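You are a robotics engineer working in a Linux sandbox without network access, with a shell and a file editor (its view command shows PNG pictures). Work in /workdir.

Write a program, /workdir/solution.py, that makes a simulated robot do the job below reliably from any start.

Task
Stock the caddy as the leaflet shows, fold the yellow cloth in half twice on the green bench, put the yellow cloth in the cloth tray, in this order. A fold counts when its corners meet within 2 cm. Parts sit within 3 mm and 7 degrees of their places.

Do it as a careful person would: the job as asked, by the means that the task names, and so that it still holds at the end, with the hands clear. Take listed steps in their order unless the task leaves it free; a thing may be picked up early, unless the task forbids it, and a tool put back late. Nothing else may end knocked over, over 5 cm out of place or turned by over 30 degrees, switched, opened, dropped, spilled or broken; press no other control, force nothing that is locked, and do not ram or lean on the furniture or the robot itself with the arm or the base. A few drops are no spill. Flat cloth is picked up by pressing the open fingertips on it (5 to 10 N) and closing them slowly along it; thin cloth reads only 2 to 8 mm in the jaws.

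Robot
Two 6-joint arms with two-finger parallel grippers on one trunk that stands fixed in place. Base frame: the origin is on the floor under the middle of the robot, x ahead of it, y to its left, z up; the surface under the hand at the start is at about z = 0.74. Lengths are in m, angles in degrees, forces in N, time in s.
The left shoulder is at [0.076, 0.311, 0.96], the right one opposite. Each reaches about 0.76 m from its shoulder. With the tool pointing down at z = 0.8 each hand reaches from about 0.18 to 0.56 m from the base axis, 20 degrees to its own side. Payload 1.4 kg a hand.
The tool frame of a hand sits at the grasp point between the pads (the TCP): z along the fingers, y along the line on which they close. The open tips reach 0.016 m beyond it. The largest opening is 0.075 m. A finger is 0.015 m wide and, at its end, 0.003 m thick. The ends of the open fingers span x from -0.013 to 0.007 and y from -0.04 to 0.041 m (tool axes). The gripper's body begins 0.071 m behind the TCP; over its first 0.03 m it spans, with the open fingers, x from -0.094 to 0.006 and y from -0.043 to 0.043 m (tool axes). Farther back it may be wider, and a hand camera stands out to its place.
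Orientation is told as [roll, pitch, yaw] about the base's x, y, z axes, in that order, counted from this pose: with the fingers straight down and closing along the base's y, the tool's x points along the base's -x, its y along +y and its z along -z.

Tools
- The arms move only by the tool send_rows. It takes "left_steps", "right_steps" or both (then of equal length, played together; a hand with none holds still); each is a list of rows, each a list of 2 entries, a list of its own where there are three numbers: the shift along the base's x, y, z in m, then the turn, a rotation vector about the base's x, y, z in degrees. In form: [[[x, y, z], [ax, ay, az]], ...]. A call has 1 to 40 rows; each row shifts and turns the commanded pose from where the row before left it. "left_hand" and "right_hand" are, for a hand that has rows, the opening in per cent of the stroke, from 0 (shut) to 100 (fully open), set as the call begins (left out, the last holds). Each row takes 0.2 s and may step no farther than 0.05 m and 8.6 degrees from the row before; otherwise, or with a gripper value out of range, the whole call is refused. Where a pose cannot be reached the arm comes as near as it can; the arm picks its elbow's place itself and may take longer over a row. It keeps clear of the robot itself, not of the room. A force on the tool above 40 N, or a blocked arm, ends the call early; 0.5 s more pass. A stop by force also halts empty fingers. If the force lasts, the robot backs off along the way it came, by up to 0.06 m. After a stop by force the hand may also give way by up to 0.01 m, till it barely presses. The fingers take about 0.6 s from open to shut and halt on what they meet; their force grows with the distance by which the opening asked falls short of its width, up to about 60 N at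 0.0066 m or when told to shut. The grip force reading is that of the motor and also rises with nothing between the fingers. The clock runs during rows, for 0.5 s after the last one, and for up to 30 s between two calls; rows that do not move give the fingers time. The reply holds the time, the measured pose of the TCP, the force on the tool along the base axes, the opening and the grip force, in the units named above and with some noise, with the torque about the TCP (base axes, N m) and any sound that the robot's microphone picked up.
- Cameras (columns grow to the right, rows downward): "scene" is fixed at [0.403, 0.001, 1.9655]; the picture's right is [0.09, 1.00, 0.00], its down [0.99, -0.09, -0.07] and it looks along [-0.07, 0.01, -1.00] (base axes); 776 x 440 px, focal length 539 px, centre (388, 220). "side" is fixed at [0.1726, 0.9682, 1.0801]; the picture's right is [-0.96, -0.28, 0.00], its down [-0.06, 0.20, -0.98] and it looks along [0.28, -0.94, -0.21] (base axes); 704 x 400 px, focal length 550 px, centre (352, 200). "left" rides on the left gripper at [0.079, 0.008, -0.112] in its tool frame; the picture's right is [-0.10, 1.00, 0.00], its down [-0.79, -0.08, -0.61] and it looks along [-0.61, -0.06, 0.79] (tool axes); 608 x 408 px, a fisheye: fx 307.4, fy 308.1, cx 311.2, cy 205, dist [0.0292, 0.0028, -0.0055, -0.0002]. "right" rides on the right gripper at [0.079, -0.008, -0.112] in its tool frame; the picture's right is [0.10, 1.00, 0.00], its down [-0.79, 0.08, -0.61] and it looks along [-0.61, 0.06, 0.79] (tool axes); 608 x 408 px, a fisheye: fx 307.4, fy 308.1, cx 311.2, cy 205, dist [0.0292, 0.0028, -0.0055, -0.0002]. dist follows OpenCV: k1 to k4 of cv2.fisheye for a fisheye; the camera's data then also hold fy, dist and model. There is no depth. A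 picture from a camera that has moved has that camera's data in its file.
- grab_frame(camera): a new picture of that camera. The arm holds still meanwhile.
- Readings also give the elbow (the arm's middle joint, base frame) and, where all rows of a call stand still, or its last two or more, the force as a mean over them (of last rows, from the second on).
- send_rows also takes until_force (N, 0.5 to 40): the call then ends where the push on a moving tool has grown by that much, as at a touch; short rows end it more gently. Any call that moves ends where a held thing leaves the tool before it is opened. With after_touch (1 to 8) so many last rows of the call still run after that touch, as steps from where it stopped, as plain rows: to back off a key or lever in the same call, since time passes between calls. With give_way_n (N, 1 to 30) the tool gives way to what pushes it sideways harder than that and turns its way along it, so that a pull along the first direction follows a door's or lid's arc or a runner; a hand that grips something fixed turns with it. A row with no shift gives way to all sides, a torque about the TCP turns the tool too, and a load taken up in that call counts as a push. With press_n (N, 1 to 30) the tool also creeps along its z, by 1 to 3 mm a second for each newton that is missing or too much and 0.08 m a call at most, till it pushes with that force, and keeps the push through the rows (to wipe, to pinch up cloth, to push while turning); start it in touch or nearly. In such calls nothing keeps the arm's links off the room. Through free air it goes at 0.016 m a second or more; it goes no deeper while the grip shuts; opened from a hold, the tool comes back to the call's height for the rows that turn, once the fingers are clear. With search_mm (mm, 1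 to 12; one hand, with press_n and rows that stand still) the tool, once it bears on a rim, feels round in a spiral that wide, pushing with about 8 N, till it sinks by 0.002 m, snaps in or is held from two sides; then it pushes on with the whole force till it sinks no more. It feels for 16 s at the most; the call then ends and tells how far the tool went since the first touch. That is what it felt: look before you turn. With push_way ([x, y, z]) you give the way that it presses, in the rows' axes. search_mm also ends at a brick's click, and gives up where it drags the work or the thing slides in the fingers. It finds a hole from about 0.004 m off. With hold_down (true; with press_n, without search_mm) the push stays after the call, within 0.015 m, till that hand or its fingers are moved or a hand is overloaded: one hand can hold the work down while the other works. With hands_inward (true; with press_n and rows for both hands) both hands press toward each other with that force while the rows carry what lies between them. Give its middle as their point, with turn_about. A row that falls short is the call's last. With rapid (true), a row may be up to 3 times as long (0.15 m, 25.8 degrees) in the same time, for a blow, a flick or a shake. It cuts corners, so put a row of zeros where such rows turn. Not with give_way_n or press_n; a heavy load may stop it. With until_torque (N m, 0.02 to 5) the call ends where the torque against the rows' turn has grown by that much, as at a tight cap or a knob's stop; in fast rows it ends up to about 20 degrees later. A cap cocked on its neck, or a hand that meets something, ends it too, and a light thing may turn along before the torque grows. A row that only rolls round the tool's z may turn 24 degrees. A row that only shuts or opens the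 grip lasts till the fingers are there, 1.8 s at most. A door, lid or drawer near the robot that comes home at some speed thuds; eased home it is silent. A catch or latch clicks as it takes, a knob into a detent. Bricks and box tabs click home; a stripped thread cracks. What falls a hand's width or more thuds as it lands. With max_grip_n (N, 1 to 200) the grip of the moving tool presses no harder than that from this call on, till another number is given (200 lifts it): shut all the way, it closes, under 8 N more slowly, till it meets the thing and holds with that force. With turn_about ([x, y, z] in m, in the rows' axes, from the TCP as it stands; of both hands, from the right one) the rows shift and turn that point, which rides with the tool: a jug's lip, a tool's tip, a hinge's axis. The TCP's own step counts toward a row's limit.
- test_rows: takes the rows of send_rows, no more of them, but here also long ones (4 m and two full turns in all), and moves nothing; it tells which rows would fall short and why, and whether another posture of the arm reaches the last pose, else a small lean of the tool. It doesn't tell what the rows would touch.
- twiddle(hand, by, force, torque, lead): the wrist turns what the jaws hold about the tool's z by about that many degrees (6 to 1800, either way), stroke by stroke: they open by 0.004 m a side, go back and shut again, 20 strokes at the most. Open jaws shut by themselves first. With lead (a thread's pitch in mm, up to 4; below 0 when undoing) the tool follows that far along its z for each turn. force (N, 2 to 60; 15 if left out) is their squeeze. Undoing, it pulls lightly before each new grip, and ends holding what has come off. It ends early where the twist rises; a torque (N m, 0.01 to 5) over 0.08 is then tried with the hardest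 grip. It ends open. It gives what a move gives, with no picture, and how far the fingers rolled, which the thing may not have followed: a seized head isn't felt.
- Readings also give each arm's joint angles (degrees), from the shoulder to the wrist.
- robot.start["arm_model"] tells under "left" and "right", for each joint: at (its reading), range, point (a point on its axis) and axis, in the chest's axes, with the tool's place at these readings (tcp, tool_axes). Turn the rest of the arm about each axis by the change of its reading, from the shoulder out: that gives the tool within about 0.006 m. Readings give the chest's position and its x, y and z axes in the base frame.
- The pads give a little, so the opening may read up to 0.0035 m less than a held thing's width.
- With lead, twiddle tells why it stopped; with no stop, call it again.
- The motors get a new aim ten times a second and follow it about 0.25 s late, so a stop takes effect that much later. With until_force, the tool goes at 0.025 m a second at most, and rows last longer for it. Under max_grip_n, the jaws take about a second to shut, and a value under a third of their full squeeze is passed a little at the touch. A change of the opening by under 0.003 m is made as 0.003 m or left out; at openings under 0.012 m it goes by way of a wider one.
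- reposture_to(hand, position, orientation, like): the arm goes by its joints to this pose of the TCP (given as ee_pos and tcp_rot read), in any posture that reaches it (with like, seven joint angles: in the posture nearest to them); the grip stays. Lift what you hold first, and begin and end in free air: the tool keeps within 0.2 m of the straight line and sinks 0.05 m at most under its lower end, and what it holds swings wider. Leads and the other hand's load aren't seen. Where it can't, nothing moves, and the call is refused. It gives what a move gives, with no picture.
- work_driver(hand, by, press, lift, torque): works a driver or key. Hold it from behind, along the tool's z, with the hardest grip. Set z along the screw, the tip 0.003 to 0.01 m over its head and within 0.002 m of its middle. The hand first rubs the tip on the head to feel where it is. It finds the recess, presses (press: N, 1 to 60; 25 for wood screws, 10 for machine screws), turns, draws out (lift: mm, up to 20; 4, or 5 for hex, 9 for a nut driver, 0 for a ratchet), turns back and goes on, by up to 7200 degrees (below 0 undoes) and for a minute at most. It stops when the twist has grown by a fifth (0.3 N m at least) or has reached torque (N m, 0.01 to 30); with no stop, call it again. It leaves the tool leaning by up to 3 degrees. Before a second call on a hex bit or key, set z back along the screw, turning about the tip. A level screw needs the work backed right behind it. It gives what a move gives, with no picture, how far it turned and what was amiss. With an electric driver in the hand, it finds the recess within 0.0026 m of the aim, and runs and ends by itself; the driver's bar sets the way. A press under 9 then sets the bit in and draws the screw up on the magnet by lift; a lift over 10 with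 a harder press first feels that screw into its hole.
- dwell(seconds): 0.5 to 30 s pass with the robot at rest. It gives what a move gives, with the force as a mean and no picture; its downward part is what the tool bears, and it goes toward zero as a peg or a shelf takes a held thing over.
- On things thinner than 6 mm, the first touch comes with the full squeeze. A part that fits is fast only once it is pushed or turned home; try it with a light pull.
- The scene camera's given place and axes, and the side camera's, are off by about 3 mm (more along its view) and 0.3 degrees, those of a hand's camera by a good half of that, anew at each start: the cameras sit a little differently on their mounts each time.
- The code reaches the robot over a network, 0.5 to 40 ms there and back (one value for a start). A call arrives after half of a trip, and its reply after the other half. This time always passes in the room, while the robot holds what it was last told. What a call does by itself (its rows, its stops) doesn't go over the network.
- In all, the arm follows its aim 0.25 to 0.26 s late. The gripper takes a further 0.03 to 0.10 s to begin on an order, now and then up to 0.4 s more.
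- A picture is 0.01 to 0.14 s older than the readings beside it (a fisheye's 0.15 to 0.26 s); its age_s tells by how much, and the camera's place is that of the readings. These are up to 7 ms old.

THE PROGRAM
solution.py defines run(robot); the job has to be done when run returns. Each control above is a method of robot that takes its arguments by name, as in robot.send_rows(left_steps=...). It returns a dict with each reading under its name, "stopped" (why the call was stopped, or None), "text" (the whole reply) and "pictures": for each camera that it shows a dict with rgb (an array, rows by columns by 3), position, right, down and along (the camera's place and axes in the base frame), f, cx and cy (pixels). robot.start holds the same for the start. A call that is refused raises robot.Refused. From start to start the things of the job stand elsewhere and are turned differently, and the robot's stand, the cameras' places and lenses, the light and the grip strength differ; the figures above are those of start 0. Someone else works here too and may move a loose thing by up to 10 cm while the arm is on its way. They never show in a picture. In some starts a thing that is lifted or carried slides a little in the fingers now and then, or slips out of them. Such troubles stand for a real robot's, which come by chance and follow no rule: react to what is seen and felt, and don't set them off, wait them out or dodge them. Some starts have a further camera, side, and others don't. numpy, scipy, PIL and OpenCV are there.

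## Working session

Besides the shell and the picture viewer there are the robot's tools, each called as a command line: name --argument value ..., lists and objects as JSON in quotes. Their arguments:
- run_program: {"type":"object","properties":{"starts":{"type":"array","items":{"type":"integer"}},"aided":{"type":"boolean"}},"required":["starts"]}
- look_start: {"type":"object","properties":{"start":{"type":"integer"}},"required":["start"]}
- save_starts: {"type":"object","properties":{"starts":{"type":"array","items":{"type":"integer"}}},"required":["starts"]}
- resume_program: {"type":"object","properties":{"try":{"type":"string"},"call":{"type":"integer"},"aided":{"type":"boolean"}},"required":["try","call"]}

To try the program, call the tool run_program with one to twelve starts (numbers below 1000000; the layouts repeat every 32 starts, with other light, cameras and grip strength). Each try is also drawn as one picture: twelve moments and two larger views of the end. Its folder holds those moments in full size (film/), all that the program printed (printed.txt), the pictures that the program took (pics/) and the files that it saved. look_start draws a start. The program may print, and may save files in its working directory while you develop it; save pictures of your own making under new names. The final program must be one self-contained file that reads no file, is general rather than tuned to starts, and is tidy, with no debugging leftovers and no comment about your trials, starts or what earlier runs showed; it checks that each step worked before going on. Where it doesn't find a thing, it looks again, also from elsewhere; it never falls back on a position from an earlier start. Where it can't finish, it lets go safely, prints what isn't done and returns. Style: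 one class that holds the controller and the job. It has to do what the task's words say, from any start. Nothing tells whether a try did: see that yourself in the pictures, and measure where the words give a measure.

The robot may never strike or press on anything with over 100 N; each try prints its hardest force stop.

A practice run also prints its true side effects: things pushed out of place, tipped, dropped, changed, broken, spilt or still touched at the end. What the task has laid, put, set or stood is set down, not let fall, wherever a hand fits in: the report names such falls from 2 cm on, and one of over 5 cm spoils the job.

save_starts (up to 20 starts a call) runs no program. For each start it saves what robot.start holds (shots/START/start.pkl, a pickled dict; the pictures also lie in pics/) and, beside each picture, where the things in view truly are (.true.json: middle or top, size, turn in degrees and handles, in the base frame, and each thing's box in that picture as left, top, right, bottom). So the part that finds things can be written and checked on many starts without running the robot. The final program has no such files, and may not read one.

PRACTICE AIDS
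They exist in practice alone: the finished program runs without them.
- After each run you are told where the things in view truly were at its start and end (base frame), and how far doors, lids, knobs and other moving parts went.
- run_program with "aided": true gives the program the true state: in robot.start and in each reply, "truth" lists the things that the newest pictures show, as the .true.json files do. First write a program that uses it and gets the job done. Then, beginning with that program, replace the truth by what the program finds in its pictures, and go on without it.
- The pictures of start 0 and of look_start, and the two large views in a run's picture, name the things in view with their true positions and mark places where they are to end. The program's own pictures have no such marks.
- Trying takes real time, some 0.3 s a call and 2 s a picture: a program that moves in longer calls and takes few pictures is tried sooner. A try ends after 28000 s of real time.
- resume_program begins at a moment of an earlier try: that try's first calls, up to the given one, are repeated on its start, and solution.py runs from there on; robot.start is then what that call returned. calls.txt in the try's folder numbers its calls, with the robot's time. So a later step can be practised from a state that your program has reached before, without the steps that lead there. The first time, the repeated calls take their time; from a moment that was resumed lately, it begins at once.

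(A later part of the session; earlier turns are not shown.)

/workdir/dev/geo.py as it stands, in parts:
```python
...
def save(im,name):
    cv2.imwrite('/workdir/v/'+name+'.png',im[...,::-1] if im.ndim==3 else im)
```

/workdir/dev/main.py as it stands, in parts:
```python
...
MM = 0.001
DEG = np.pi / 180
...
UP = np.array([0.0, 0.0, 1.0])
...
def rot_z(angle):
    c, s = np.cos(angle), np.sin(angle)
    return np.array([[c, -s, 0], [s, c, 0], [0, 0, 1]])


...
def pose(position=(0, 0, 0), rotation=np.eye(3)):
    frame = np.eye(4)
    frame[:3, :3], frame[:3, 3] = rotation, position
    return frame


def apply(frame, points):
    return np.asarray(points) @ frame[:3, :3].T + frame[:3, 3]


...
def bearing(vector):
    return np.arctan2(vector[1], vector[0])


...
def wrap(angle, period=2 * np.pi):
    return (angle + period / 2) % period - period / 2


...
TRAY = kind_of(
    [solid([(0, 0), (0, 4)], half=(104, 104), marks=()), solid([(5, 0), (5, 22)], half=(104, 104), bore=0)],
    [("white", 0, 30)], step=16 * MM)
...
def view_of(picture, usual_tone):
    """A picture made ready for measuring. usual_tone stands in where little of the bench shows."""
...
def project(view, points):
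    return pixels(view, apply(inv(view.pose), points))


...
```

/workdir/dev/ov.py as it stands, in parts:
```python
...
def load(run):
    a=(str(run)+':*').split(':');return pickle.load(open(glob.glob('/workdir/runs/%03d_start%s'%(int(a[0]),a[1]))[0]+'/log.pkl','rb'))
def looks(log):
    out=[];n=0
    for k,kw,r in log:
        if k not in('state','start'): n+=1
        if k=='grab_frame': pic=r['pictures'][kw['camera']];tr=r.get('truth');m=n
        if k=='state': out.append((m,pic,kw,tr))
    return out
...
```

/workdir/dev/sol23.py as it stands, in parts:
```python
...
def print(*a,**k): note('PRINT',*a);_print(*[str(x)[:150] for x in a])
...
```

```bash
cd /workdir/dev; cat > tab4.py <<'E'
import re,sys,glob,ast,numpy as np
for run in sys.argv[1:]:
  rows=[]
  for d in sorted(glob.glob('/workdir/runs/%03d_start*'%int(run)),key=lambda d:(int(d.split('start')[1])%32,d)):
    A=open(d+'/log.txt').read().split('\n')
    k=[i for i,l in enumerate(A) if 'PLAN ' in l]
    if len(k)<2: continue
    L=A[k[1]:];g=lambda p:[l for l in L if p in l]
    if not g('S FOLD2'): continue
    C=lambda t:np.array(ast.literal_eval(re.search(r'\[\[.*?\]\]',g('CLOTH '+t)[0]).group(0)),float)
    c0=C('touch');u=(c0[1]-c0[0]);u/=np.linalg.norm(u);out=''
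    for t in('tent','pinched'):
        if not g('CLOTH '+t): continue
        m=(C(t)-c0)@u;out+=' %s b %3.0f %3.0f t %3.0f %3.0f |'%(t[0],m[0],-m[1],m[3],-m[2])
    p=re.findall(r'soft ([\d.]+) firm ([\d.]+)',g('PINCH left')[0])
    S=np.array(ast.literal_eval(re.search(r'\[\[.*?\]\]',g('S FOLD2')[0]).group(0)))
    v=[l for l in A if l.startswith('VAR')];name=re.search(r"'name': '(\w+)'",v[0]) if v else None
    res=re.findall(r'S (?:LAUNCH|TRAY) .*\]\] (\d+)','\n'.join(L))
    rows.append('%s %s %3s%s g %s %s | in %3d %3d out %3d %3d | %d %s'%(name.group(1) if name else '',run,d.split('start')[1],out,p[0][1],p[1][1],*(S[1]-S[0])[:2],*(S[2]-S[3])[:2],max(np.linalg.norm(a-b) for a in S for b in S),' '.join(res)))
  print('\n'.join(sorted(rows,key=lambda r:r.split()[0])))
E
python tab4.py 34 35 36 37
```

```text
 34   3 p b  23  15 t  24  17 | g 6.3 2.7 | in  -2  -1 out -16  -5 | 22 33
 34  35 p b  19  19 t  27  20 | g 3.8 7.0 | in   9   3 out  11  17 | 27 29
 34  67 p b  26  13 t  25  13 | g 6.0 4.3 | in  33  29 out  27  33 | 54 35
 34   5 p b  32   9 t  26  11 | g 4.8 3.1 | in -16   5 out -21   1 | 29 36
 34  39 p b  15  16 t  16  17 | g 7.0 3.1 | in -31   0 out -33   3 | 33 25
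 34   7 p b  17  20 t  15  22 | g 5.3 3.2 | in  -4 114 out -34 -10 | 182 183
 34  10 p b  18  17 t  17  18 | g 3.8 3.2 | in -78  66 out   1  54 | 123 118
 34  42 p b  18  20 t  21  23 | g 3.9 6.8 | in -13  -1 out -13  23 | 32 39
 34  19 p b  21  16 t  24  21 | g 3.6 2.9 | in  -4   5 out   9  26 | 28 25
 34  51 p b  19  16 t  19  16 | g 6.7 3.4 | in   6   1 out  -6  -1 | 16 19
 34  29 p b  18  18 t  18  19 | g 4.8 7.4 | in  40  86 out   2   4 | 137 67
 35   3 t b  13  13 t  13  14 | p b  12  13 t  12  14 | g 3.4 2.7 | in   8   4 out   4   8 | 13 34
 35  35 t b  13  15 t  13  15 | p b  13  26 t  11  24 | g 3.2 2.3 | in  -8  -2 out -10   6 | 12 
 35  67 t b  17  15 t  16  16 | p b  13  18 t  12  19 | g 2.4 1.9 | in   9   2 out   2  -1 | 15 
 35  99 t b  10  14 t   9  14 | p b  13  18 t  23  18 | g 2.7 4.8 | in   0  -1 out   1   7 | 11 
 35  39 t b  13  14 t  13  14 | p b  11  22 t  11  21 | g 3.1 3.4 | in   7   1 out   6   8 | 11 
 35  10 t b  12  16 t  12  16 | p b  13  20 t  14  19 | g 3.5 2.8 | in  -3  -1 out   0   8 | 9 44
 35  42 t b  13  13 t  14  13 | p b  17  14 t  18  15 | g 2.9 3.8 | in   0   1 out  -1   5 | 12 57
 35  19 t b  18  16 t  19  16 | p b  13  22 t  13  35 | g 2.9 2.4 | in -10   3 out -39 -29 | 65 159
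 35  51 t b  15  11 t  15  11 | p b  14  18 t  14  16 | g 2.5 2.5 | in  13  25 out   3  20 | 29 20
 35  29 t b  17  20 t  17  24 | p b  18  17 t  19  21 | g 3.6 4.8 | in   0   2 out   2  10 | 18 63
 35  61 t b  16  12 t  17  13 | p b  14  11 t  15  15 | g 2.5 1.8 | in  28  19 out  10   9 | 37 
 36   3 t b  13   2 t  12   3 | p b  13   2 t  17  10 | g 1.9 2.1 | in  36  49 out   2  -1 | 99 103 105 106
 36  35 t b  13  15 t  12  14 | p b   7  12 t   8  19 | g 2.0 2.6 | in   7  36 out -12  -1 | 95 100 102 101
 36  67 t b  13  13 t  13  13 | p b  12  13 t  14  17 | g 2.6 2.6 | in  30  11 out  16   5 | 32 34 142
 36  99 t b  11  15 t  12  15 | p b  10  23 t  10  23 | g 4.2 2.7 | in   4   3 out  -1   2 | 10 9 9 40
 36  39 t b  15  12 t  15  12 | p b  16  15 t  14  15 | g 3.4 5.2 | in -14   2 out -16   4 | 16 16 11
 36   7 t b  14  13 t  15  14 | p b  16  18 t  16  18 | g 3.0 3.0 | in   8   8 out   2   8 | 16 16 33
 36  10 t b  15  12 t  16  13 | p b  17  18 t  25  19 | g 3.8 2.4 | in   6   3 out   6  12 | 18 20 113
 36  42 t b  14  14 t  13  14 | p b  21  17 t  41  16 | g 3.4 3.0 | in   2   3 out   8  15 | 22 22 135
 36  19 t b  17  15 t  15  15 | p b  20  15 t  21  14 | g 2.6 3.7 | in   4   5 out   2   6 | 13 13
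 36  51 t b  15  15 t  14  15 | p b  15  17 t  15  17 | g 2.1 2.7 | in   3   3 out  -3   0 | 14 14 14 14
 36  29 t b  15  12 t  15  13 | p b  12  23 t  12  22 | g 3.2 2.8 | in   1   1 out  -1   4 | 9 9 10
 36  61 t b  16  15 t  14  15 | p b  19  15 t  17  16 | g 2.5 2.5 | in   5   4 out  -4  -1 | 13 14 42
 37 131 t b  10  10 t  10  11 | p b  11  16 t  13  18 | g 2.1 3.5 | in   7   2 out   6  11 | 116 116 115
 37 163 t b   9   9 t   9   9 | p b   9  16 t  10  16 | g 3.2 2.9 | in   2   0 out  -2   6 | 8 7 19
 37   3 t b   8  12 t   9  12 | p b   9  16 t  10  16 | g 4.0 2.1 | in   6   2 out   1   2 | 12 13 20
 37  35 t b   8  11 t   8  12 | p b   8  12 t  11  20 | g 2.9 2.6 | in  10   6 out  -2   0 | 16 16 19
 37  67 t b  10   9 t  10   9 | p b   2  10 t   8  20 | g 1.9 3.6 | in  -7  77 out   5   4 | 112 114 114
 37  99 t b  10   8 t   9   8 | p b  10  17 t   9  18 | g 3.0 2.7 | in   6   4 out   0   3 | 11 11 18
 37  39 t b  10  10 t  10  11 | p b  15  19 t  15  19 | g 2.3 2.9 | in  -2   1 out   1  11 | 12 11 13
 37  10 t b   6  12 t   6  13 | p b  11  18 t  11  19 | g 2.8 5.9 | in  -5  -1 out  -1   6 | 8 8 11
 37  42 t b   6   7 t   6   7 | p b   8  10 t  13  15 | g 2.0 2.7 | in -26  59 out   3   7 | 91 90 89
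 37  19 t b  12   8 t  11   9 | p b  15  14 t  14  14 | g 3.2 3.6 | in   2   3 out   0   4 | 9 10 11
 37  51 t b  13   8 t  13   8 | p b  11  18 t  15  19 | g 2.3 2.9 | in  -4   2 out -21  -4 | 21 24 20
 37  61 t b  14   8 t  14   8 | p b  18  14 t  20  14 | g 2.5 2.2 | in   4   3 out   5  10 | 18 17 21
```

```bash
cd /workdir/dev; cat > tab5.py <<'E'
import re,sys,glob,ast,numpy as np
rows=[]
for run in sys.argv[1:]:
  for d in sorted(glob.glob('/workdir/runs/%03d_start*'%int(run))):
    A=open(d+'/log.txt').read().split('\n')
    k=[i for i,l in enumerate(A) if 'PLAN ' in l]
    if len(k)<2: continue
    L=A[k[1]:];g=lambda p:[l for l in L if p in l]
    if not g('S FOLD2'): continue
    C=lambda t:np.array(ast.literal_eval(re.search(r'\[\[.*?\]\]',g('CLOTH '+t)[0]).group(0)),float)
    T=lambda t,h:np.array(ast.literal_eval(re.search(' '+h+r' (\[.*?\])',g('CLOTH '+t)[0]).group(1)),float)
    c=C('touch');u=c[1]-c[0];u/=np.linalg.norm(u);n=np.array([u[1],-u[0],0])
    if (c[0]-T('touch','r'))@n>0: n=-n
    l,r=T('touch','l'),T('touch','r');lp,rp=T('pinched','l'),T('pinched','r')
    p=re.findall(r'soft ([\d.]+) firm ([\d.]+)',g('PINCH left')[0])
    S=np.array(ast.literal_eval(re.search(r'\[\[.*?\]\]',g('S FOLD2')[0]).group(0)))
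    res=max(np.linalg.norm(a-b) for a in S for b in S)
    b,t=c[:2].mean(0),c[2:].mean(0)
    rows.append((res,'%s %3s L in b %2.0f t %2.0f (pinched %2.0f) off %2.0f z %2.0f %2.0f g %s | R in %2.0f off %2.0f z %2.0f %2.0f g %s | %d'%(run,d.split('start')[1],(l-b)@n,(l-t)@n,(lp-b)@n,(l-b)@u,l[2]-740,lp[2]-740,p[0][1],146-(r-(b+t)/2)@n,(r-b)@u,r[2]-740,rp[2]-740,p[1][1],res)))
print('\n'.join(r for _,r in sorted(rows)))
E
python tab5.py 34 35 36 37
```

```text
Traceback (most recent call last):
  File "/workdir/dev/tab5.py", line 13, in <module>
    if (c[0]-T('touch','r'))@n>0: n=-n
             ~^^^^^^^^^^^^^
  File "/workdir/dev/tab5.py", line 11, in <lambda>
    T=lambda t,h:np.array(ast.literal_eval(re.search(' '+h+r' (\[.*?\])',g('CLOTH '+t)[0]).group(1)),float)
                                           ^^^^^^^^^^^^^^^^^^^^^^^^^^^^^^^^^^^^^^^^^^^^^^^^^^^^^
AttributeError: 'NoneType' object has no attribute 'group'
```

```bash
cd /workdir/dev; python tab5.py 35 36 37
```

```text
Traceback (most recent call last):
  File "/workdir/dev/tab5.py", line 13, in <module>
    if (c[0]-T('touch','r'))@n>0: n=-n
             ~^^^^^^^^^^^^^
  File "/workdir/dev/tab5.py", line 11, in <lambda>
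    T=lambda t,h:np.array(ast.literal_eval(re.search(' '+h+r' (\[.*?\])',g('CLOTH '+t)[0]).group(1)),float)
                                           ^^^^^^^^^^^^^^^^^^^^^^^^^^^^^^^^^^^^^^^^^^^^^^^^^^^^^
AttributeError: 'NoneType' object has no attribute 'group'
```

```bash
cd /workdir/dev; for r in 35 36; do grep -h "CLOTH touch" ../runs/0${r}_start3/log.txt | sed -n 2p | cut -c1-250; done; python tab5.py 37
```

```text
[73 132] CLOTH touch [[329, 128, 741], [623, 104, 741], [624, 103, 743], [328, 126, 742]] top 0.749
[73 134] CLOTH touch [[334, 126, 741], [627, 101, 741], [624, 102, 743], [331, 124, 742]] top 0.748
37 163 L in b 20 t 19 (pinched 22) off -1 z  2  9 g 3.2 | R in 23 off  0 z  2 11 g 2.9 | 8
37  10 L in b 21 t 19 (pinched 23) off  5 z  3 10 g 2.8 | R in 18 off  1 z  3  6 g 5.9 | 8
37  19 L in b 20 t 17 (pinched 20) off -7 z -1  7 g 3.2 | R in  7 off -9 z  3  7 g 3.6 | 9
37  99 L in b 23 t 22 (pinched 26) off -1 z  5 10 g 3.0 | R in 17 off -5 z  0  7 g 2.7 | 11
37  39 L in b 18 t 17 (pinched 21) off  2 z  4 10 g 2.3 | R in 22 off  3 z  3 11 g 2.9 | 12
37   3 L in b 19 t 18 (pinched 20) off -2 z  4  8 g 4.0 | R in  6 off -1 z  2  8 g 2.1 | 12
37  35 L in b 14 t 13 (pinched 16) off -5 z  0  6 g 2.9 | R in 29 off -3 z  3  9 g 2.6 | 16
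37  61 L in b 17 t 15 (pinched 16) off -7 z  3 10 g 2.5 | R in  8 off -9 z  2  6 g 2.2 | 18
37  51 L in b 19 t 18 (pinched 18) off -12 z  2  9 g 2.3 | R in 26 off -10 z  4  8 g 2.9 | 21
37  42 L in b 17 t 14 (pinched 22) off -1 z  5  9 g 2.0 | R in  9 off  6 z  7 10 g 2.7 | 91
37  67 L in b 22 t 20 (pinched 24) off -3 z  3 10 g 1.9 | R in  6 off -3 z  2 10 g 3.6 | 112
37 131 L in b 17 t 16 (pinched 19) off -1 z  3 10 g 2.1 | R in  7 off -3 z  1  9 g 3.5 | 116
```

```bash
cd /workdir/runs; ls -d 013*; for s in 8 31; do echo == $s; grep -E "route|<<|at tissue|PRINT" 013_start$s/log.txt | cut -c1-150 | head -34; done
```

```text
013_start1
013_start10
013_start17
013_start19
013_start2
013_start23
013_start24
013_start27
013_start28
013_start31
013_start5
013_start8
== 8
[8 16] == route tissue pack tilt 10 None 0.1s
[19 31] << pick ('tissue pack',) True gap 19.1
[23 38]      at tissue pack [-0.8  1.4 26.8] tip 0.2 F [ 1.4 -0.8  0.9]
[25 39]      at tissue pack [-0.4  1.7 24. ] tip 0.6 F [ 1.6 -0.3  7.8]
[27 41]      at tissue pack [-0.3  3.6 34.6] tip 0.5 F [-0.8 -0.2 -1.6]
[29 42]      at tissue pack [-0.1  1.7 26.2] tip 0.2 F [-0.8  1.3  1.6]
[31 44]      at tissue pack [-0.4  2.2 24.4] tip 0.3 F [-1.4  0.5  7.2]
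[33 45]      at tissue pack [-2.6  2.6 34.7] tip 0.6 F [ 0.7  0.3 -1.9]
[35 47]      at tissue pack [ 0.1 -0.9 26.6] tip 0.2 F [-0.7 -0.4 -0.2]
[37 48]      at tissue pack [ 0.  -0.5 24.5] tip 0.2 F [-1.6 -1.   6.3]
[39 50]      at tissue pack [-0.9  3.9 33.4] tip 0.7 F [-1.2 -0.3 -2.1]
[41 51]      at tissue pack [ 0.   1.6 27. ] tip 0.2 F [0.  1.  1.3]
[43 53]      at tissue pack [-0.6  2.3 24.5] tip 0.5 F [0.4 0.4 7.7]
[45 54]      at tissue pack [-2.6  3.2 33.2] tip 0.7 F [ 0.6 -0.5 -2.2]
[47 56]      at tissue pack [ 0.5  2.9 25.8] tip 0.4 F [-2.1 -0.6  1.1]
[49 57]      at tissue pack [ 0.2  2.9 24.7] tip 0.3 F [ 0.7 -0.2  8.9]
[51 59]      at tissue pack [-2.4  3.1 34.3] tip 1.0 F [ 0.4 -0.2 -2.5]
[53 60]      at tissue pack [-0.7  0.9 27.4] tip 0.2 F [0.8 0.  1.3]
[55 62]      at tissue pack [-0.6  1.  24.7] tip 0.3 F [ 1.4 -0.5  8.4]
[57 63]      at tissue pack [-0.9  3.6 35. ] tip 0.7 F [-0.1 -0.3 -1.4]
[59 64]      at tissue pack [ 0.8  0.5 28.3] tip 0.1 F [-0.3  0.4  1.8]
[61 66]      at tissue pack [ 0.   2.  24.4] tip 0.7 F [1.5 0.7 9.7]
[63 67]      at tissue pack [-2.2  2.3 34.4] tip 0.5 F [-0.8  0.2 -1.8]
[65 69]      at tissue pack [ 2.  -3.5 30.5] tip 0.7 F [-0.7  0.8  0.7]
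[67 70]      at tissue pack [-1.8  4.  32.7] tip 1.0 F [ 0.3 -0.1 -2.6]
[67 70] << insert ('tissue pack',) FAILED the tissue pack does not enter its socket
PRINT tissue pack: the tissue pack does not enter its socket
[68 71] << regain ('tissue pack',) None gap 19.1
[72 74]      at tissue pack [-1.3  2.5 27.3] tip 0.5 F [-0.3 -0.4  1.4]
[74 75]      at tissue pack [-1.   2.1 24.4] tip 0.6 F [ 0.3 -1.3  8.5]
[76 77]      at tissue pack [-1.1  2.6 35.1] tip 0.6 F [-0.1  0.1 -2.3]
[78 78]      at tissue pack [ 0.4  0.3 28.4] tip 0.3 F [0.  0.9 1.5]
[80 80]      at tissue pack [-0.1  1.  24.4] tip 0.3 F [1.6 0.4 9.3]
[82 81]      at tissue pack [-2.2  3.6 34.5] tip 0.8 F [-1.4  0.6 -2.3]
== 31
[8 14] << search_for ('inspection torch',) None gap 75.0
[12 20] == route air blower tilt 10 None 0.4s
[23 33] << pick ('air blower',) True gap 35.7
[34 45] << let_go ('air blower',) None gap 50.7
[34 45] << insert ('air blower',) None gap 50.7
[34 45] == route tissue pack tilt 10 None 0.1s
[47 60] << pick ('tissue pack',) True gap 19.0
[51 67]      at tissue pack [ 0.2  0.6 28. ] tip 0.1 F [-0.6  1.   0.9]
[53 68]      at tissue pack [-0.1  1.2 23.1] tip 0.5 F [1.4 1.2 6.3]
[55 70]      at tissue pack [-0.   1.7 32.7] tip 0.1 F [-0.1  1.6 -2.2]
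[57 71]      at tissue pack [-0.1  0.5 27. ] tip 0.4 F [0.7 0.9 1.3]
[59 73]      at tissue pack [-0.4  0.3 24. ] tip 0.6 F [0.  0.1 6.8]
[61 75]      at tissue pack [-0.3  2.1 35.2] tip 0.3 F [ 2.   0.8 -1.6]
[63 76]      at tissue pack [ 0.   1.3 26.8] tip 0.3 F [-0.9 -1.7  0.2]
[65 78]      at tissue pack [-0.1  1.7 23.8] tip 0.5 F [3.  1.1 7. ]
[67 80]      at tissue pack [-0.2  2.6 32.4] tip 0.1 F [ 0.4  0.4 -1.1]
[69 81]      at tissue pack [ 0.5 -2.7 30.1] tip 0.8 F [-3.  -2.  -0.7]
[71 83]      at tissue pack [ 0.3 -3.5 24.2] tip 1.1 F [3.6 2.7 8. ]
[73 84]      at tissue pack [-0.2  2.3 33.6] tip 0.3 F [ 0.7  1.4 -0.8]
[75 86]      at tissue pack [ 0.   0.9 26.8] tip 0.3 F [3.1 1.9 1.4]
[77 88]      at tissue pack [-0.1  0.4 24. ] tip 0.2 F [4.6 2.7 7.3]
[79 89]      at tissue pack [-0.1  1.7 33.4] tip 0.5 F [ 0.7  0.8 -1.9]
[81 91]      at tissue pack [ 0.2 -1.5 30. ] tip 0.3 F [ 5.7  3.3 -0.5]
[83 93]      at tissue pack [-0. -0. 24.] tip 0.3 F [1.1 1.1 6.4]
[85 94]      at tissue pack [-0.1  3.4 32.2] tip 0.8 F [ 3.5  1.7 -1.3]
[87 96]      at tissue pack [ 0.1  2.2 24.3] tip 0.6 F [4.1 2.2 0.2]
[89 98]      at tissue pack [-0.1  1.8 23.8] tip 0.3 F [4.  2.8 7.8]
[91 99]      at tissue pack [ 0.1  1.7 34.4] tip 0.2 F [ 3.5  1.7 -0.4]
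[93 101]      at tissue pack [-0.  -0.3 27.4] tip 0.6 F [-1.   0.3  2.7]
[95 102]      at tissue pack [-0.1 -0.6 24.4] tip 0.6 F [3.7 2.7 7.8]
[97 104]      at tissue pack [-0.1  1.6 34.2] tip 0.4 F [ 1.4  0.7 -1.2]
[97 104] << insert ('tissue pack',) FAILED the tissue pack does not enter its socket
PRINT tissue pack: the tissue pack does not enter its socket
[98 106] << regain ('tissue pack',) None gap 19.0
```

```bash
cd /workdir/dev; cat ov.py; cat fake.py; cat moved.py
```

```text
from main import *;import geo,sys,glob,pickle
def load(run):
    a=(str(run)+':*').split(':');return pickle.load(open(glob.glob('/workdir/runs/%03d_start%s'%(int(a[0]),a[1]))[0]+'/log.pkl','rb'))
def looks(log):
    out=[];n=0
    for k,kw,r in log:
        if k not in('state','start'): n+=1
        if k=='grab_frame': pic=r['pictures'][kw['camera']];tr=r.get('truth');m=n
        if k=='state': out.append((m,pic,kw,tr))
    return out
def draw(pic,st,k=1,dots=True,crop=None):
    v=view_of(pic,np.array([-.2,-.18,4.6],np.float32));v.pose=st['eye'];c=st['camera']
    if c in HANDS:
        own=hand_hulls(st['gap'][c]);mask_out(v,[apply(st['frames'][c],h) for h in own[:1]+own[3:]]+([] if st['leaflet'] is None else [st['leaflet']]))
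    im=cv2.resize((255*(pic['rgb']/255.)**.8).astype(np.uint8),None,fx=k,fy=k,interpolation=cv2.INTER_CUBIC)
    if dots:
        m=cv2.resize(v.clear,None,fx=k,fy=k,interpolation=cv2.INTER_NEAREST);im[cv2.morphologyEx(m,cv2.MORPH_GRADIENT,np.ones((2,2)))>0]=(255,0,255)
        B={n:(KINDS[n],f) for n,f in st['frames'].items() if n in KINDS}
        for n,(kd,f) in B.items():
            for u in visible_edges(v,kd,f,[b for m,b in B.items() if m!=n])[1]: cv2.circle(im,tuple(np.round((u+.5)*k-.5).astype(int)),0 if k<2 else 1,(0,255,255) if n in st['seen'] else (255,80,80),-1)
    if crop: im=im[int(crop[1]*k):int(crop[3]*k),int(crop[0]*k):int(crop[2]*k)]
    return im
if __name__=='__main__':
    L={m:(p,st) for m,p,st,tr in looks(load(sys.argv[1]))};ims=[];o=eval('dict(%s)'%(sys.argv[3] if len(sys.argv)>3 else ''));cols=o.pop('cols',2)
    for m in eval(sys.argv[2]):
        if m not in L: continue
        im=np.ascontiguousarray(draw(*L[m],**o));cv2.putText(im,str(m),(3,14),0,.5,(255,255,255),1);ims.append(im)
    g=geo.grid(ims,cols)
    if g.shape[1]>1300: g=cv2.resize(g,None,fx=1300/g.shape[1],fy=1300/g.shape[1],interpolation=cv2.INTER_AREA)
    geo.save(g,'a')
# dry run with a fake robot: catches slips of the pen only
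import sys,geo,numpy as np
exec(open('../solution.py').read())
class Fake:
    class Refused(Exception): pass
    def __init__(s,i):
        s.start=geo.load(i);s.T={h:read_tool(s.start,h) for h in HANDS};s.g=dict.fromkeys(HANDS,.075);s.t=0
        s.m={h:inv(s.T[h])@camera_pose(s.start['pictures'][h]) for h in HANDS};s.truth=[dict(v,name=k) for k,v in geo.truth(i).items()]
    def reply(s,**k):
        r=dict(stopped=None,text='',time=s.t,truth=s.truth,**k)
        for h in HANDS:
            T=forward(h,inverse(h,s.T[h]));r[h+'_ee_pos']=T[:3,3];r[h+'_tcp_rot']=Rotation.from_matrix(T[:3,:3]@FINGERS_DOWN).as_euler('xyz',degrees=True);r[h+'_finger_gap']=s.g[h];r[h+'_ft_force']=[0,0,0];r[h+'_grip_force']=0
        return r
    def send_rows(s,**k):
        assert set(k)<={'left_steps','right_steps','left_hand','right_hand','max_grip_n','until_force'},k
        assert len({len(k[h+'_steps']) for h in HANDS if h+'_steps' in k})==1
        for h in HANDS:
            for d,w in k.get(h+'_steps',[]):
                assert norm(d)<=.05 and norm(w)<=8.6,(d,w)
                s.T[h]=pose(s.T[h][:3,3]+d,turn(np.array(w)*DEG)@s.T[h][:3,:3])
            if h+'_hand' in k: assert 0<=k[h+'_hand']<=100;s.g[h]=max(.004,k[h+'_hand']*.00075)
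        s.t+=.5+.2*len(k.get('left_steps') or k['right_steps']);return s.reply()
    def reposture_to(s,hand,position,orientation): s.T[hand]=pose(position,Rotation.from_euler('xyz',orientation,degrees=True).as_matrix()@FINGERS_DOWN);return s.reply()
    def dwell(s,seconds): s.t+=seconds;return s.reply()
    def grab_frame(s,camera):
        p=dict(s.start['pictures'][camera])
        if camera in HANDS:
            E=forward(camera,inverse(camera,s.T[camera]))@s.m[camera];p.update(position=E[:3,3],right=E[:3,0],down=E[:3,1],along=E[:3,2],rgb=p['rgb']*0+60)
        return s.reply(pictures={camera:p})
if __name__=='__main__':
    if 'Dbg' in globals():
        def sv(s):
            s.look_from_above();a,b=((.148,.148),(.148,.072),(.072,.072))[s.folds]
            f=pose((.44,-.03,TABLE),rot_z(s.cloth_yaw)) if s.ground==TABLE else pose(s.frame('tray')[:3,3],rot_z(s.cloth_yaw))
            if s.folds==2 and s.ground==TABLE and hasattr(s,'slid'): f=pose(s.slid[:3,3],rot_z(s.cloth_yaw))
            s.place_cloth(apply(f,[(-a,-b,0),(a,-b,0),(a,b,0),(-a,b,0)]),.01);return s.corners()
        Dbg.survey_cloth=sv
        def sl(s,p):
            Job.slide_cloth(s,p)
            if s.folds==2: s.slid=p.end
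        Dbg.slide_cloth=sl
        room_map=lambda *a:(lambda p:(np.array([.395,.605])-abs(p[...,:2]-(.63,0))).min(-1))
        Dbg.obstacles=lambda s,*a:apply(s.frame('tray'),TRAY.points) if 'tray' in s.things else np.zeros((1,3))
    import os;os.chdir('/tmp');r=Fake(int(sys.argv[1]));run(r);print('sim time',r.t)
from ov import *
for run in sys.argv[1:]:
    last={};n=0
    for k,kw,r in load(run):
        if k not in('state','start'): n+=1
        if r is None or k not in('grab_frame','start'): continue
        for t in r.get('truth') or []:
            if t['name'] in('yellow cloth','green bench'): continue
            p=np.array(t.get('centre',t.get('top')))[:2]
            if t['name'] in last and norm(p-last[t['name']][1])>.006: print(run,t['name'],last[t['name']][0],n,last[t['name']][1],p,'L',np.round(r.get('left_ee_pos',0),2),'R',np.round(r.get('right_ee_pos',0),2))
            last[t['name']]=(n,p)
```

```bash
cd /workdir/dev; cat > an8.py <<'E'
from ov import *
np.set_printoptions(precision=1,suppress=True)
for run in ('13:8','13:31'):
  for m,p,st,tr in looks(load(run)):
    if st['parents'].get('tissue pack')!='left' or not tr: continue
    T={t['name']:t for t in tr}
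    if 'caddy' not in T or 'blue tissue pack' not in T: continue
    c,t=T['caddy'],T['blue tissue pack']
    if m in (23,51) : print(c,t)
    if m>66 and run=='13:8' or m>80: break
    F=st['frames'];S=F['caddy']@pose(np.r_[60,30,10.5]*MM);e=apply(inv(S),apply(F['tissue pack'],.035*UP))*1000
    yaw=lambda t:t.get('yaw_deg',t.get('turn',t.get('yaw',0)))
    R=rot_z(bearing(F['caddy'][:,0])+wrap(yaw(c)*DEG-bearing(F['caddy'][:,0]),np.pi/2))
    d=(np.array(t.get('centre',t.get('top')))-np.array(c.get('centre',c.get('top'))))@R*1000-(60,30,0)
    print(run,m,'est',e,'yaw %.1f'%(wrap(bearing((inv(S)@F['tissue pack'])[:,0]),np.pi)/DEG),'true',d,'yaw %.1f'%wrap(yaw(t)-yaw(c),90))
E
python an8.py | cut -c1-400
```

```text
13:8 17 est [82.  66.2 24.7] yaw -73.1 true [81. 65. 18.] yaw 16.0
13:8 19 est [80.5 67.6 53.4] yaw -73.3 true [79.4 66.5 47. ] yaw 16.0
13:8 21 est [ 0.6 -0.  88.8] yaw 0.1 true [-0.4 -0.8 81. ] yaw -1.0
{'name': 'caddy', 'centre': [0.455, 0.276, 0.757], 'size': [0.196, 0.128, 0.034], 'yaw': 70.0, 'tilt': 0, 'foot_top_z': [0.74, 0.774]} {'name': 'blue tissue pack', 'centre': [0.447, 0.341, 0.812], 'size': [0.02, 0.052, 0.07], 'yaw': -111.0, 'tilt': 0, 'foot_top_z': [0.777, 0.847]}
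13:8 23 est [-0.8  1.4 61.8] yaw -0.0 true [-1.7 -0.3 55. ] yaw -1.0
13:8 25 est [-0.5  1.3 59. ] yaw 0.1 true [-1.7 -0.3 52. ] yaw -1.0
13:8 27 est [-0.2  3.4 69.6] yaw 0.4 true [-1.4  2.  62. ] yaw -1.0
13:8 29 est [-0.1  1.8 61.2] yaw -0.1 true [-1.7 -0.3 53. ] yaw -2.0
13:8 31 est [-0.4  2.  59.4] yaw 0.1 true [-2.   0.7 52. ] yaw -2.0
13:8 33 est [-2.4  2.4 69.7] yaw 0.0 true [-2.9  0.3 62. ] yaw -2.0
13:8 35 est [ 0.  -0.8 61.6] yaw 0.0 true [-1.  -2.1 54. ] yaw -2.0
13:8 37 est [-0.  -0.4 59.5] yaw 0.1 true [-1.  -2.1 52. ] yaw -2.0
13:8 39 est [-0.7  3.6 68.4] yaw 0.3 true [-1.4  2.  61. ] yaw -1.0
13:8 41 est [ 0.   1.8 62. ] yaw -0.2 true [-0.7  0.1 54. ] yaw -2.0
13:8 43 est [-0.7  2.1 59.5] yaw 0.3 true [-2.   0.7 52. ] yaw -2.0
13:8 45 est [-2.4  2.9 68.2] yaw 0.0 true [-3.3  1.3 60. ] yaw -2.0
13:8 47 est [ 0.4  2.7 60.8] yaw 0.2 true [-1.1  1.  53. ] yaw -2.0
13:8 49 est [ 0.2  2.8 59.7] yaw 0.2 true [-1.1  1.  52. ] yaw -2.0
{'name': 'caddy', 'centre': [0.455, 0.276, 0.757], 'size': [0.196, 0.128, 0.034], 'yaw': 70.0, 'tilt': 0, 'foot_top_z': [0.74, 0.774]} {'name': 'blue tissue pack', 'centre': [0.446, 0.34, 0.818], 'size': [0.02, 0.052, 0.07], 'yaw': -112.0, 'tilt': 1, 'foot_top_z': [0.783, 0.854]}
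13:8 51 est [-2.2  2.6 69.3] yaw -0.1 true [-2.9  0.3 61. ] yaw -2.0
13:8 53 est [-0.6  1.  62.4] yaw -0.1 true [-1.7 -0.3 54. ] yaw -2.0
13:8 55 est [-0.6  0.9 59.7] yaw 0.1 true [-1.3 -1.2 52. ] yaw -2.0
13:8 57 est [-0.7  3.2 70. ] yaw 0.2 true [-2.3  1.6 62. ] yaw -2.0
13:8 59 est [ 0.8  0.5 63.3] yaw 0.2 true [-0.  -1.8 55. ] yaw -2.0
13:8 61 est [ 0.1  1.7 59.4] yaw 0.1 true [-1.7 -0.3 52. ] yaw -2.0
13:8 63 est [-2.   2.3 69.4] yaw -0.1 true [-2.9  0.3 61. ] yaw -2.0
13:8 65 est [ 1.7 -3.1 65.5] yaw -0.1 true [ 0.1 -4.9 57. ] yaw -2.0
13:31 45 est [-199.9  270.    25.2] yaw 72.9 true [-199.9  266.9   18. ] yaw -18.0
13:31 47 est [-199.8  270.2   54.6] yaw 73.9 true [-199.6  267.8   47. ] yaw -18.0
13:31 49 est [ 1.2 -2.7 87.9] yaw 0.4 true [ 0.1 -1.7 82. ] yaw -2.0
{'name': 'caddy', 'centre': [0.521, 0.476, 0.757], 'size': [0.196, 0.128, 0.034], 'yaw': 111.0, 'tilt': 0, 'foot_top_z': [0.74, 0.774]} {'name': 'blue tissue pack', 'centre': [0.472, 0.519, 0.814], 'size': [0.02, 0.052, 0.07], 'yaw': 109.0, 'tilt': 0, 'foot_top_z': [0.779, 0.849]}
13:31 51 est [ 0.4  0.5 63. ] yaw 0.2 true [-2.3  0.3 57. ] yaw -2.0
13:31 53 est [ 0.   0.8 58.1] yaw 0.2 true [-2.3  0.3 52. ] yaw -2.0
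13:31 55 est [ 0.   1.5 67.7] yaw 0.0 true [-1.9  1.3 61. ] yaw -3.0
13:31 57 est [-0.1  0.7 62. ] yaw 0.0 true [-2.7 -0.6 55. ] yaw -3.0
13:31 59 est [-0.4  0.5 59. ] yaw 0.0 true [-2.7 -0.6 52. ] yaw -3.0
13:31 61 est [-0.3  1.9 70.2] yaw -0.0 true [-2.9  1.6 63. ] yaw -3.0
13:31 63 est [-0.   1.3 61.8] yaw 0.0 true [-2.3  0.3 55. ] yaw -3.0
13:31 65 est [-0.1  1.3 58.8] yaw 0.1 true [-2.3  0.3 52. ] yaw -3.0
13:31 67 est [-0.1  2.5 67.4] yaw -0.0 true [-2.9  1.6 60. ] yaw -3.0
13:31 69 est [ 0.4 -2.3 65.1] yaw -0.1 true [-2.4 -2.8 58. ] yaw -3.0
13:31 71 est [ 0.2 -3.  59.2] yaw 0.1 true [-2.8 -3.8 52. ] yaw -3.0
13:31 73 est [-0.1  1.9 68.6] yaw 0.0 true [-3.2  0.7 61. ] yaw -3.0
13:31 75 est [-0.   0.9 61.8] yaw 0.0 true [-2.7 -0.6 54. ] yaw -3.0
13:31 77 est [-0.1  0.3 59. ] yaw 0.1 true [-2.7 -0.6 52. ] yaw -3.0
13:31 79 est [ 0.   1.3 68.4] yaw 0.0 true [-2.3  0.3 61. ] yaw -3.0
```

```bash
cd /workdir/runs; for s in 19 27; do echo == $s; grep -n -B7 -A12 -m1 "FAILED" 013_start$s/log.txt | cut -c1-210; done; echo == 2;  grep -E "route|<<|find|PRINT" 013_start2/log.txt | cut -c1-170 | head -30
```

```text
== 19
14-[13 26] look left 2.4s tis 0.85/0.84/1.6; dro 0.76/0.72/1.6; air 0.92/0.81/1.3; fin 0.81/0.81/1.0; swa 0.78/0.75/0.9; ins 0.82/0.82/1.4
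15-[15 28] look left 1.5s cad! 0.47/0.08/0.8; tis 0.85/0.72/1.2; dro 0.74/0.70/1.0; air 0.90/0.71/2.3; fin 0.87/0.87/0.8; swa 0.83/0.83/1.2; ins 0.78/0.76/2.5
16-[17 31] look left 2.2s cad! 0.43/0.22/1.8; tis 0.85/0.85/0.5; dro 0.75/0.71/1.4; air 0.61/0.51/2.2; fin 0.86/0.86/0.8; swa 0.78/0.78/0.7; ins 0.78/0.77/2.2
17-[19 33] look left 1.5s tis 0.82/0.82/0.4; dro 0.75/0.70/1.3; air 0.63/0.49/0.8; fin 0.79/0.76/0.7; swa 0.80/0.78/0.8; ins 0.77/0.76/0.8
18-[19 33] << pick ('air blower',) True gap 34.7
19-[21 38] look left 2.4s cad 0.68/0.65/1.6; air 0.63/0.59/0.7
20-    TEXT send_rows stopped in row 3 (left hand): the held thing left the tool; the commanded pose is now the measured one ['stopped in row 3 (left hand): the held thing left the tool; the commanded pose is n
21:[23 42] << insert ('air blower',) FAILED stopped in row 3 (left hand): the held thing left the tool; the commanded pose is now the measured one
22-PRINT air blower: stopped in row 3 (left hand): the held thing left the tool; the commanded pose is now the measured one
23-[27 48] look left 1.5s cad 0.70/0.67/1.6; air 0.86/0.84/1.2; fin 0.82/0.80/0.5
24-[27 48] << regain ('air blower',) None gap 21.6
25-[27 48] == route tissue pack tilt 16 [380.  90. 740.] 1.1s
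26-[30 52] look left 1.6s cad 0.64/0.61/1.5; tis 0.93/0.93/2.3; dro 0.85/0.77/2.0; fin 0.80/0.80/1.0; swa 0.85/0.83/1.9
27-[32 54] look left 1.5s cad 0.69/0.66/1.5; tis 0.93/0.84/2.0; dro 0.82/0.74/1.2; fin 0.76/0.76/1.0; swa 0.86/0.82/0.9
28-[34 56] look left 1.9s cad 0.71/0.69/1.4; tis 0.91/0.83/1.6; dro 0.77/0.69/0.8; fin 0.74/0.51/0.3; swa 0.85/0.80/1.3
29-[36 59] look left 1.6s cad 0.66/0.50/1.4; tis 0.89/0.83/1.0; dro 0.78/0.70/0.5; fin 0.79/0.78/1.1; swa 0.85/0.79/1.0
30-[38 60] look left 1.5s cad 0.71/0.65/0.9; tis 0.90/0.83/1.0; dro 0.81/0.73/0.9; fin 0.83/0.83/1.1; swa 0.87/0.84/0.5
31-[38 60] << pick ('tissue pack',) True gap 19.0
32-[40 65] look left 2.0s tis 0.92/0.84/1.0; dro 0.73/0.73/2.4; fin 0.81/0.80/0.9
33-[42 66] look left 1.4s tis 0.93/0.87/0.4; fin 0.83/0.82/0.7
== 27
39-[41 56] find dropper bottle (0.015, False) {'better_than': np.float64(0.7569418143575166)} False  []
40-[43 57] look left 1.4s tis 0.95/0.95/0.6; dro 0.70/0.64/1.8; ins 0.85/0.85/1.1
41-[43 57] find dropper bottle (0.015, False) {'better_than': np.float64(0.7365786317828803)} False  []
42-[45 59] look left 1.5s tis 0.96/0.91/0.5; dro 0.60/0.54/0.8; ins 0.81/0.80/0.9
43-[47 60] look left 1.6s tis 0.98/0.98/0.6; dro 0.62/0.56/1.4; ins 0.82/0.82/1.0
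44-[49 62] look left 1.9s tis 0.97/0.97/0.4; dro 0.61/0.53/0.7; ins 0.83/0.82/1.0
45-    TEXT send_rows stopped in row 4 (left hand): the held thing left the tool; the commanded pose is now the measured one ['stopped in row 4 (left hand): the held thing left the tool; the commanded pose is n
46:[51 65] << pick ('dropper bottle',) FAILED stopped in row 4 (left hand): the held thing left the tool; the commanded pose is now the measured one
47-PRINT dropper bottle: stopped in row 4 (left hand): the held thing left the tool; the commanded pose is now the measured one
48-[52 67] << regain ('dropper bottle',) None gap 19.0
49-[54 71] look left 2.0s cad 0.72/0.70/1.1; dro! 0.44/0.15/3.8; dro! 0.50/0.17/1.2; dro! 0.52/0.29/2.6; air 0.88/0.86/0.5
50-[56 72] look left 1.5s cad 0.74/0.72/1.0; dro! 0.42/0.15/3.3; dro! 0.58/0.21/1.6; dro! 0.55/0.31/3.3
51-[57 72] look left 1.7s cad 0.75/0.73/0.4; dro! 0.41/0.15/2.9; dro! 0.56/0.20/1.9; dro! 0.53/0.30/3.3
52-[57 72] << insert ('dropper bottle',) FAILED the dropper bottle has slipped
53-PRINT dropper bottle: the dropper bottle has slipped
54-[58 74] << regain ('dropper bottle',) None gap 19.0
55-[60 75] look left 1.7s cad 0.72/0.69/1.1; dro! 0.40/0.15/2.8; dro! 0.53/0.18/1.3; dro! 0.51/0.30/3.1; air 0.87/0.85/0.7
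56-[62 77] look left 1.9s cad 0.75/0.73/0.9; dro! 0.43/0.16/3.4; dro! 0.52/0.21/2.3; dro! 0.56/0.31/3.1
57-[63 77] look left 1.6s cad 0.75/0.73/0.3; dro! 0.41/0.15/2.6; dro! 0.60/0.21/1.8; dro! 0.58/0.33/3.1
58-[63 77] << insert ('dropper bottle',) FAILED the dropper bottle has slipped
== 2
[4 6] find caddy () {} True [547.8 304.  740. ] ['cad 0.85/0.85/0.3']
[4 6] find tray () {} True [ 418.2 -247.8  739.8] ['tra 0.83/0.81/1.3']
[4 6] find tissue pack () {} False  []
[4 6] find dropper bottle () {} True [439.2 425.9 740. ] ['dro 0.90/0.76/0.5']
[4 6] find air blower () {} True [367.9 269.  740. ] ['air 0.96/0.95/0.5']
[4 6] find finger cot jar () {} True [316.8 431.2 740. ] ['fin 0.82/0.76/0.1']
[4 6] find swab tube () {} True [440.4 329.5 740. ] ['swa 0.84/0.52/0.7']
[4 6] find inspection torch () {} True [348.4 334.5 740. ] ['ins 0.88/0.72/0.7']
[6 12] find tissue pack () {} False  []
[6 12] find tissue pack () {'lying': True} False  []
[8 18] find tissue pack () {} True [597.3 475.2 740. ] []
[8 18] << search_for ('tissue pack',) None gap 75.0
[12 26] == route tissue pack tilt 28 None 0.1s
[15 30] find tissue pack (0.14, False) {} False  []
[17 37] find tissue pack () {} False  []
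[17 37] find tissue pack () {'lying': True} False  []
[19 44] find tissue pack () {} True [620.4 465.1 739.9] ['tis 0.95/0.95/1.3']
[19 44] << search_for ('tissue pack',) None gap 36.0
[19 44] << pick ('tissue pack',) False gap 36.0
[19 44] == route tissue pack tilt 28 [320. 550. 740.] 1.2s
[30 59] << pick ('tissue pack',) True gap 50.4
[30 59] << set_down ('tissue pack',) FAILED there is no room to set the tissue pack down
PRINT tissue pack: there is no room to set the tissue pack down
[31 61] << regain ('tissue pack',) None gap 50.4
[34 66] << set_down ('tissue pack',) FAILED the tissue pack has slipped
[34 66] << insert ('tissue pack',) FAILED the tissue pack has slipped
PRINT tissue pack: the tissue pack has slipped
[35 67] << regain ('tissue pack',) None gap 50.4
[38 69] << set_down ('tissue pack',) FAILED the tissue pack has slipped
[38 69] << insert ('tissue pack',) FAILED the tissue pack has slipped
```

```bash
cd /workdir/dev; cat > an9.py <<'E'
from ov import *
L=looks(load('13:2'));m,p,st,tr=L[0]
v=view_of(p,np.array([-.2,-.18,4.6],np.float32));v.pose=st['eye']
lf=[s['leaflet'] for _,_,s,_ in L if s['leaflet'] is not None][0];print(lf)
print([t for t in tr if 'leaf' in t['name'] or 'tissue' in t['name']])
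im=cv2.resize(p['rgb'],None,fx=3,fy=3,interpolation=cv2.INTER_CUBIC)
u=(project(v,lf)*3+1).astype(np.int32);cv2.polylines(im,[u[[0,1,3,2]]],True,(255,0,255),1)
geo.save(im[500:1300,1000:2100],'a')
E
python an9.py
```

```text
[[ 0.63200003  0.32600001  0.74      ]
 [ 0.65600002 -0.09        0.74      ]
 [ 0.75679252  0.33319957  1.005     ]
 [ 0.78079251 -0.08280044  1.005     ]]
[{'name': 'blue tissue pack', 'centre': [0.617, 0.46, 0.775], 'size': [0.02, 0.052, 0.07], 'yaw': 7.0, 'tilt': 0, 'foot_top_z': [0.74, 0.81]}]
```

View /workdir/v/a.png

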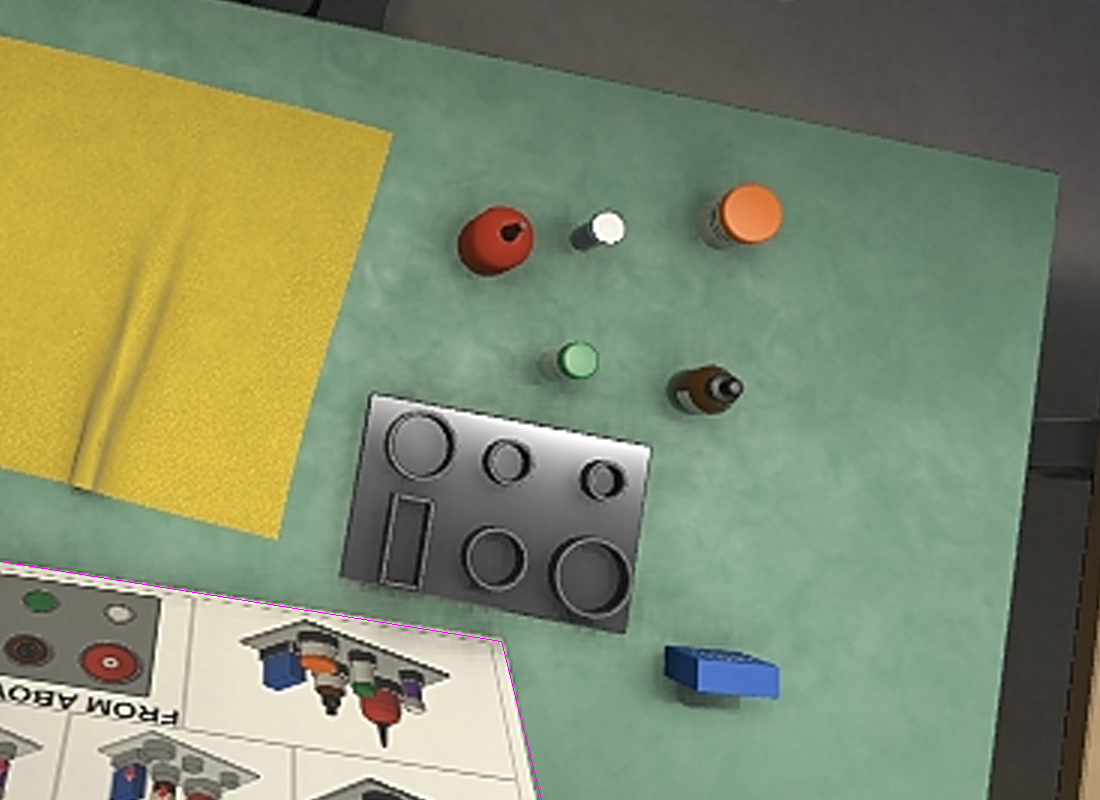

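```bash
cd /workdir/dev; cat > an8.py <<'E'
from ov import *
np.set_printoptions(precision=1,suppress=True)
import glob
for d in sorted(glob.glob('/workdir/runs/013_start*')):
  run='13:'+d.split('start')[1];out={}
  for m,p,st,tr in looks(load(run)):
    for n,par in st['parents'].items():
      if par=='left' and n in st['seen']:
        F=st['frames'];G=inv(F[n])@F['left'];c=G[:3,1];H=inv(G)
        y=apply(H,G[2,3]*UP)[1]*1000
        out.setdefault(n,[]).append((y,np.arcsin(c[2])/DEG,wrap(bearing(c),np.pi/2)/DEG if n=='tissue pack' else 0))
  print(run,' '.join('%s %s'%(n[:3],np.array(v)[min(4,len(v)-1)][:3 if n[0]=='t' else 2]) for n,v in out.items()))
E
python an8.py; grep -n "attach" ../src/*.py
```

```text
13:1 air [-0.2 -1.2] dro [0.  0.2] tis [ 1.3  0.3 -1.2] ins [-0.6 -0.6] swa [-0.2 -0.1] fin [ 0.3 -0.4]
13:10 tis [-1.9 -0.2 -0.7] dro [-1.  -0.5] air [-2.2  1.3] fin [-0.8 -0. ]
13:17 tis [-1.3 -0.3 -0.8]
13:19 air [-2.4  1.5] tis [ 0.7  0.3 -0.9] dro [ 0.3 -2.5] ins [ 0.8 -0.3] swa [0.3 0.8] fin [ 0.5 -1.1]
13:2 tis [ 0.6 -0.1 -0.3]
13:23 tis [-0.9  0.1 -0. ] dro [-0.2 -0.1] air [ 0.9 -2.1] fin [ 0.2 -0.5] swa [ 0.1 -0.6] ins [ 0.6 -0. ]
13:24 air [-3.5 -1.2] dro [-1.8  0.3] tis [-0.   0.   0.2] ins [-0.4 -0.9] swa [-0.1 -0.2] fin [0.  0.1]
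13:27 air [-0.1 -1.1] dro [-0.4 -0.3] tis [-0.8 -0.5 -0.4] ins [-0.6  0.9] swa [-0.7 -0.3] fin [-0.1  0.2]
13:28 tis [-3.  -0.3 -0.5] dro [-2.6  0.1] air [-3.  -1.1] fin [-1.3  0.5] swa [-1.9 -2.3] ins [-0.9 -2. ]
13:31 air [ 1. -3.] tis [ 2.3  0.1 -2.6]
13:5 tis [-0.1 -0.5 -0.8] dro [ 0.6 -0.2] air [-0.4 -0.7] fin [-0.3  0.1]
13:8 tis [-0.6  0.3 -1.4]
../src/c_core.py:100:    def attach(self, name, parent):
../src/d_caddy.py:159:        self.attach(name, "left")
```

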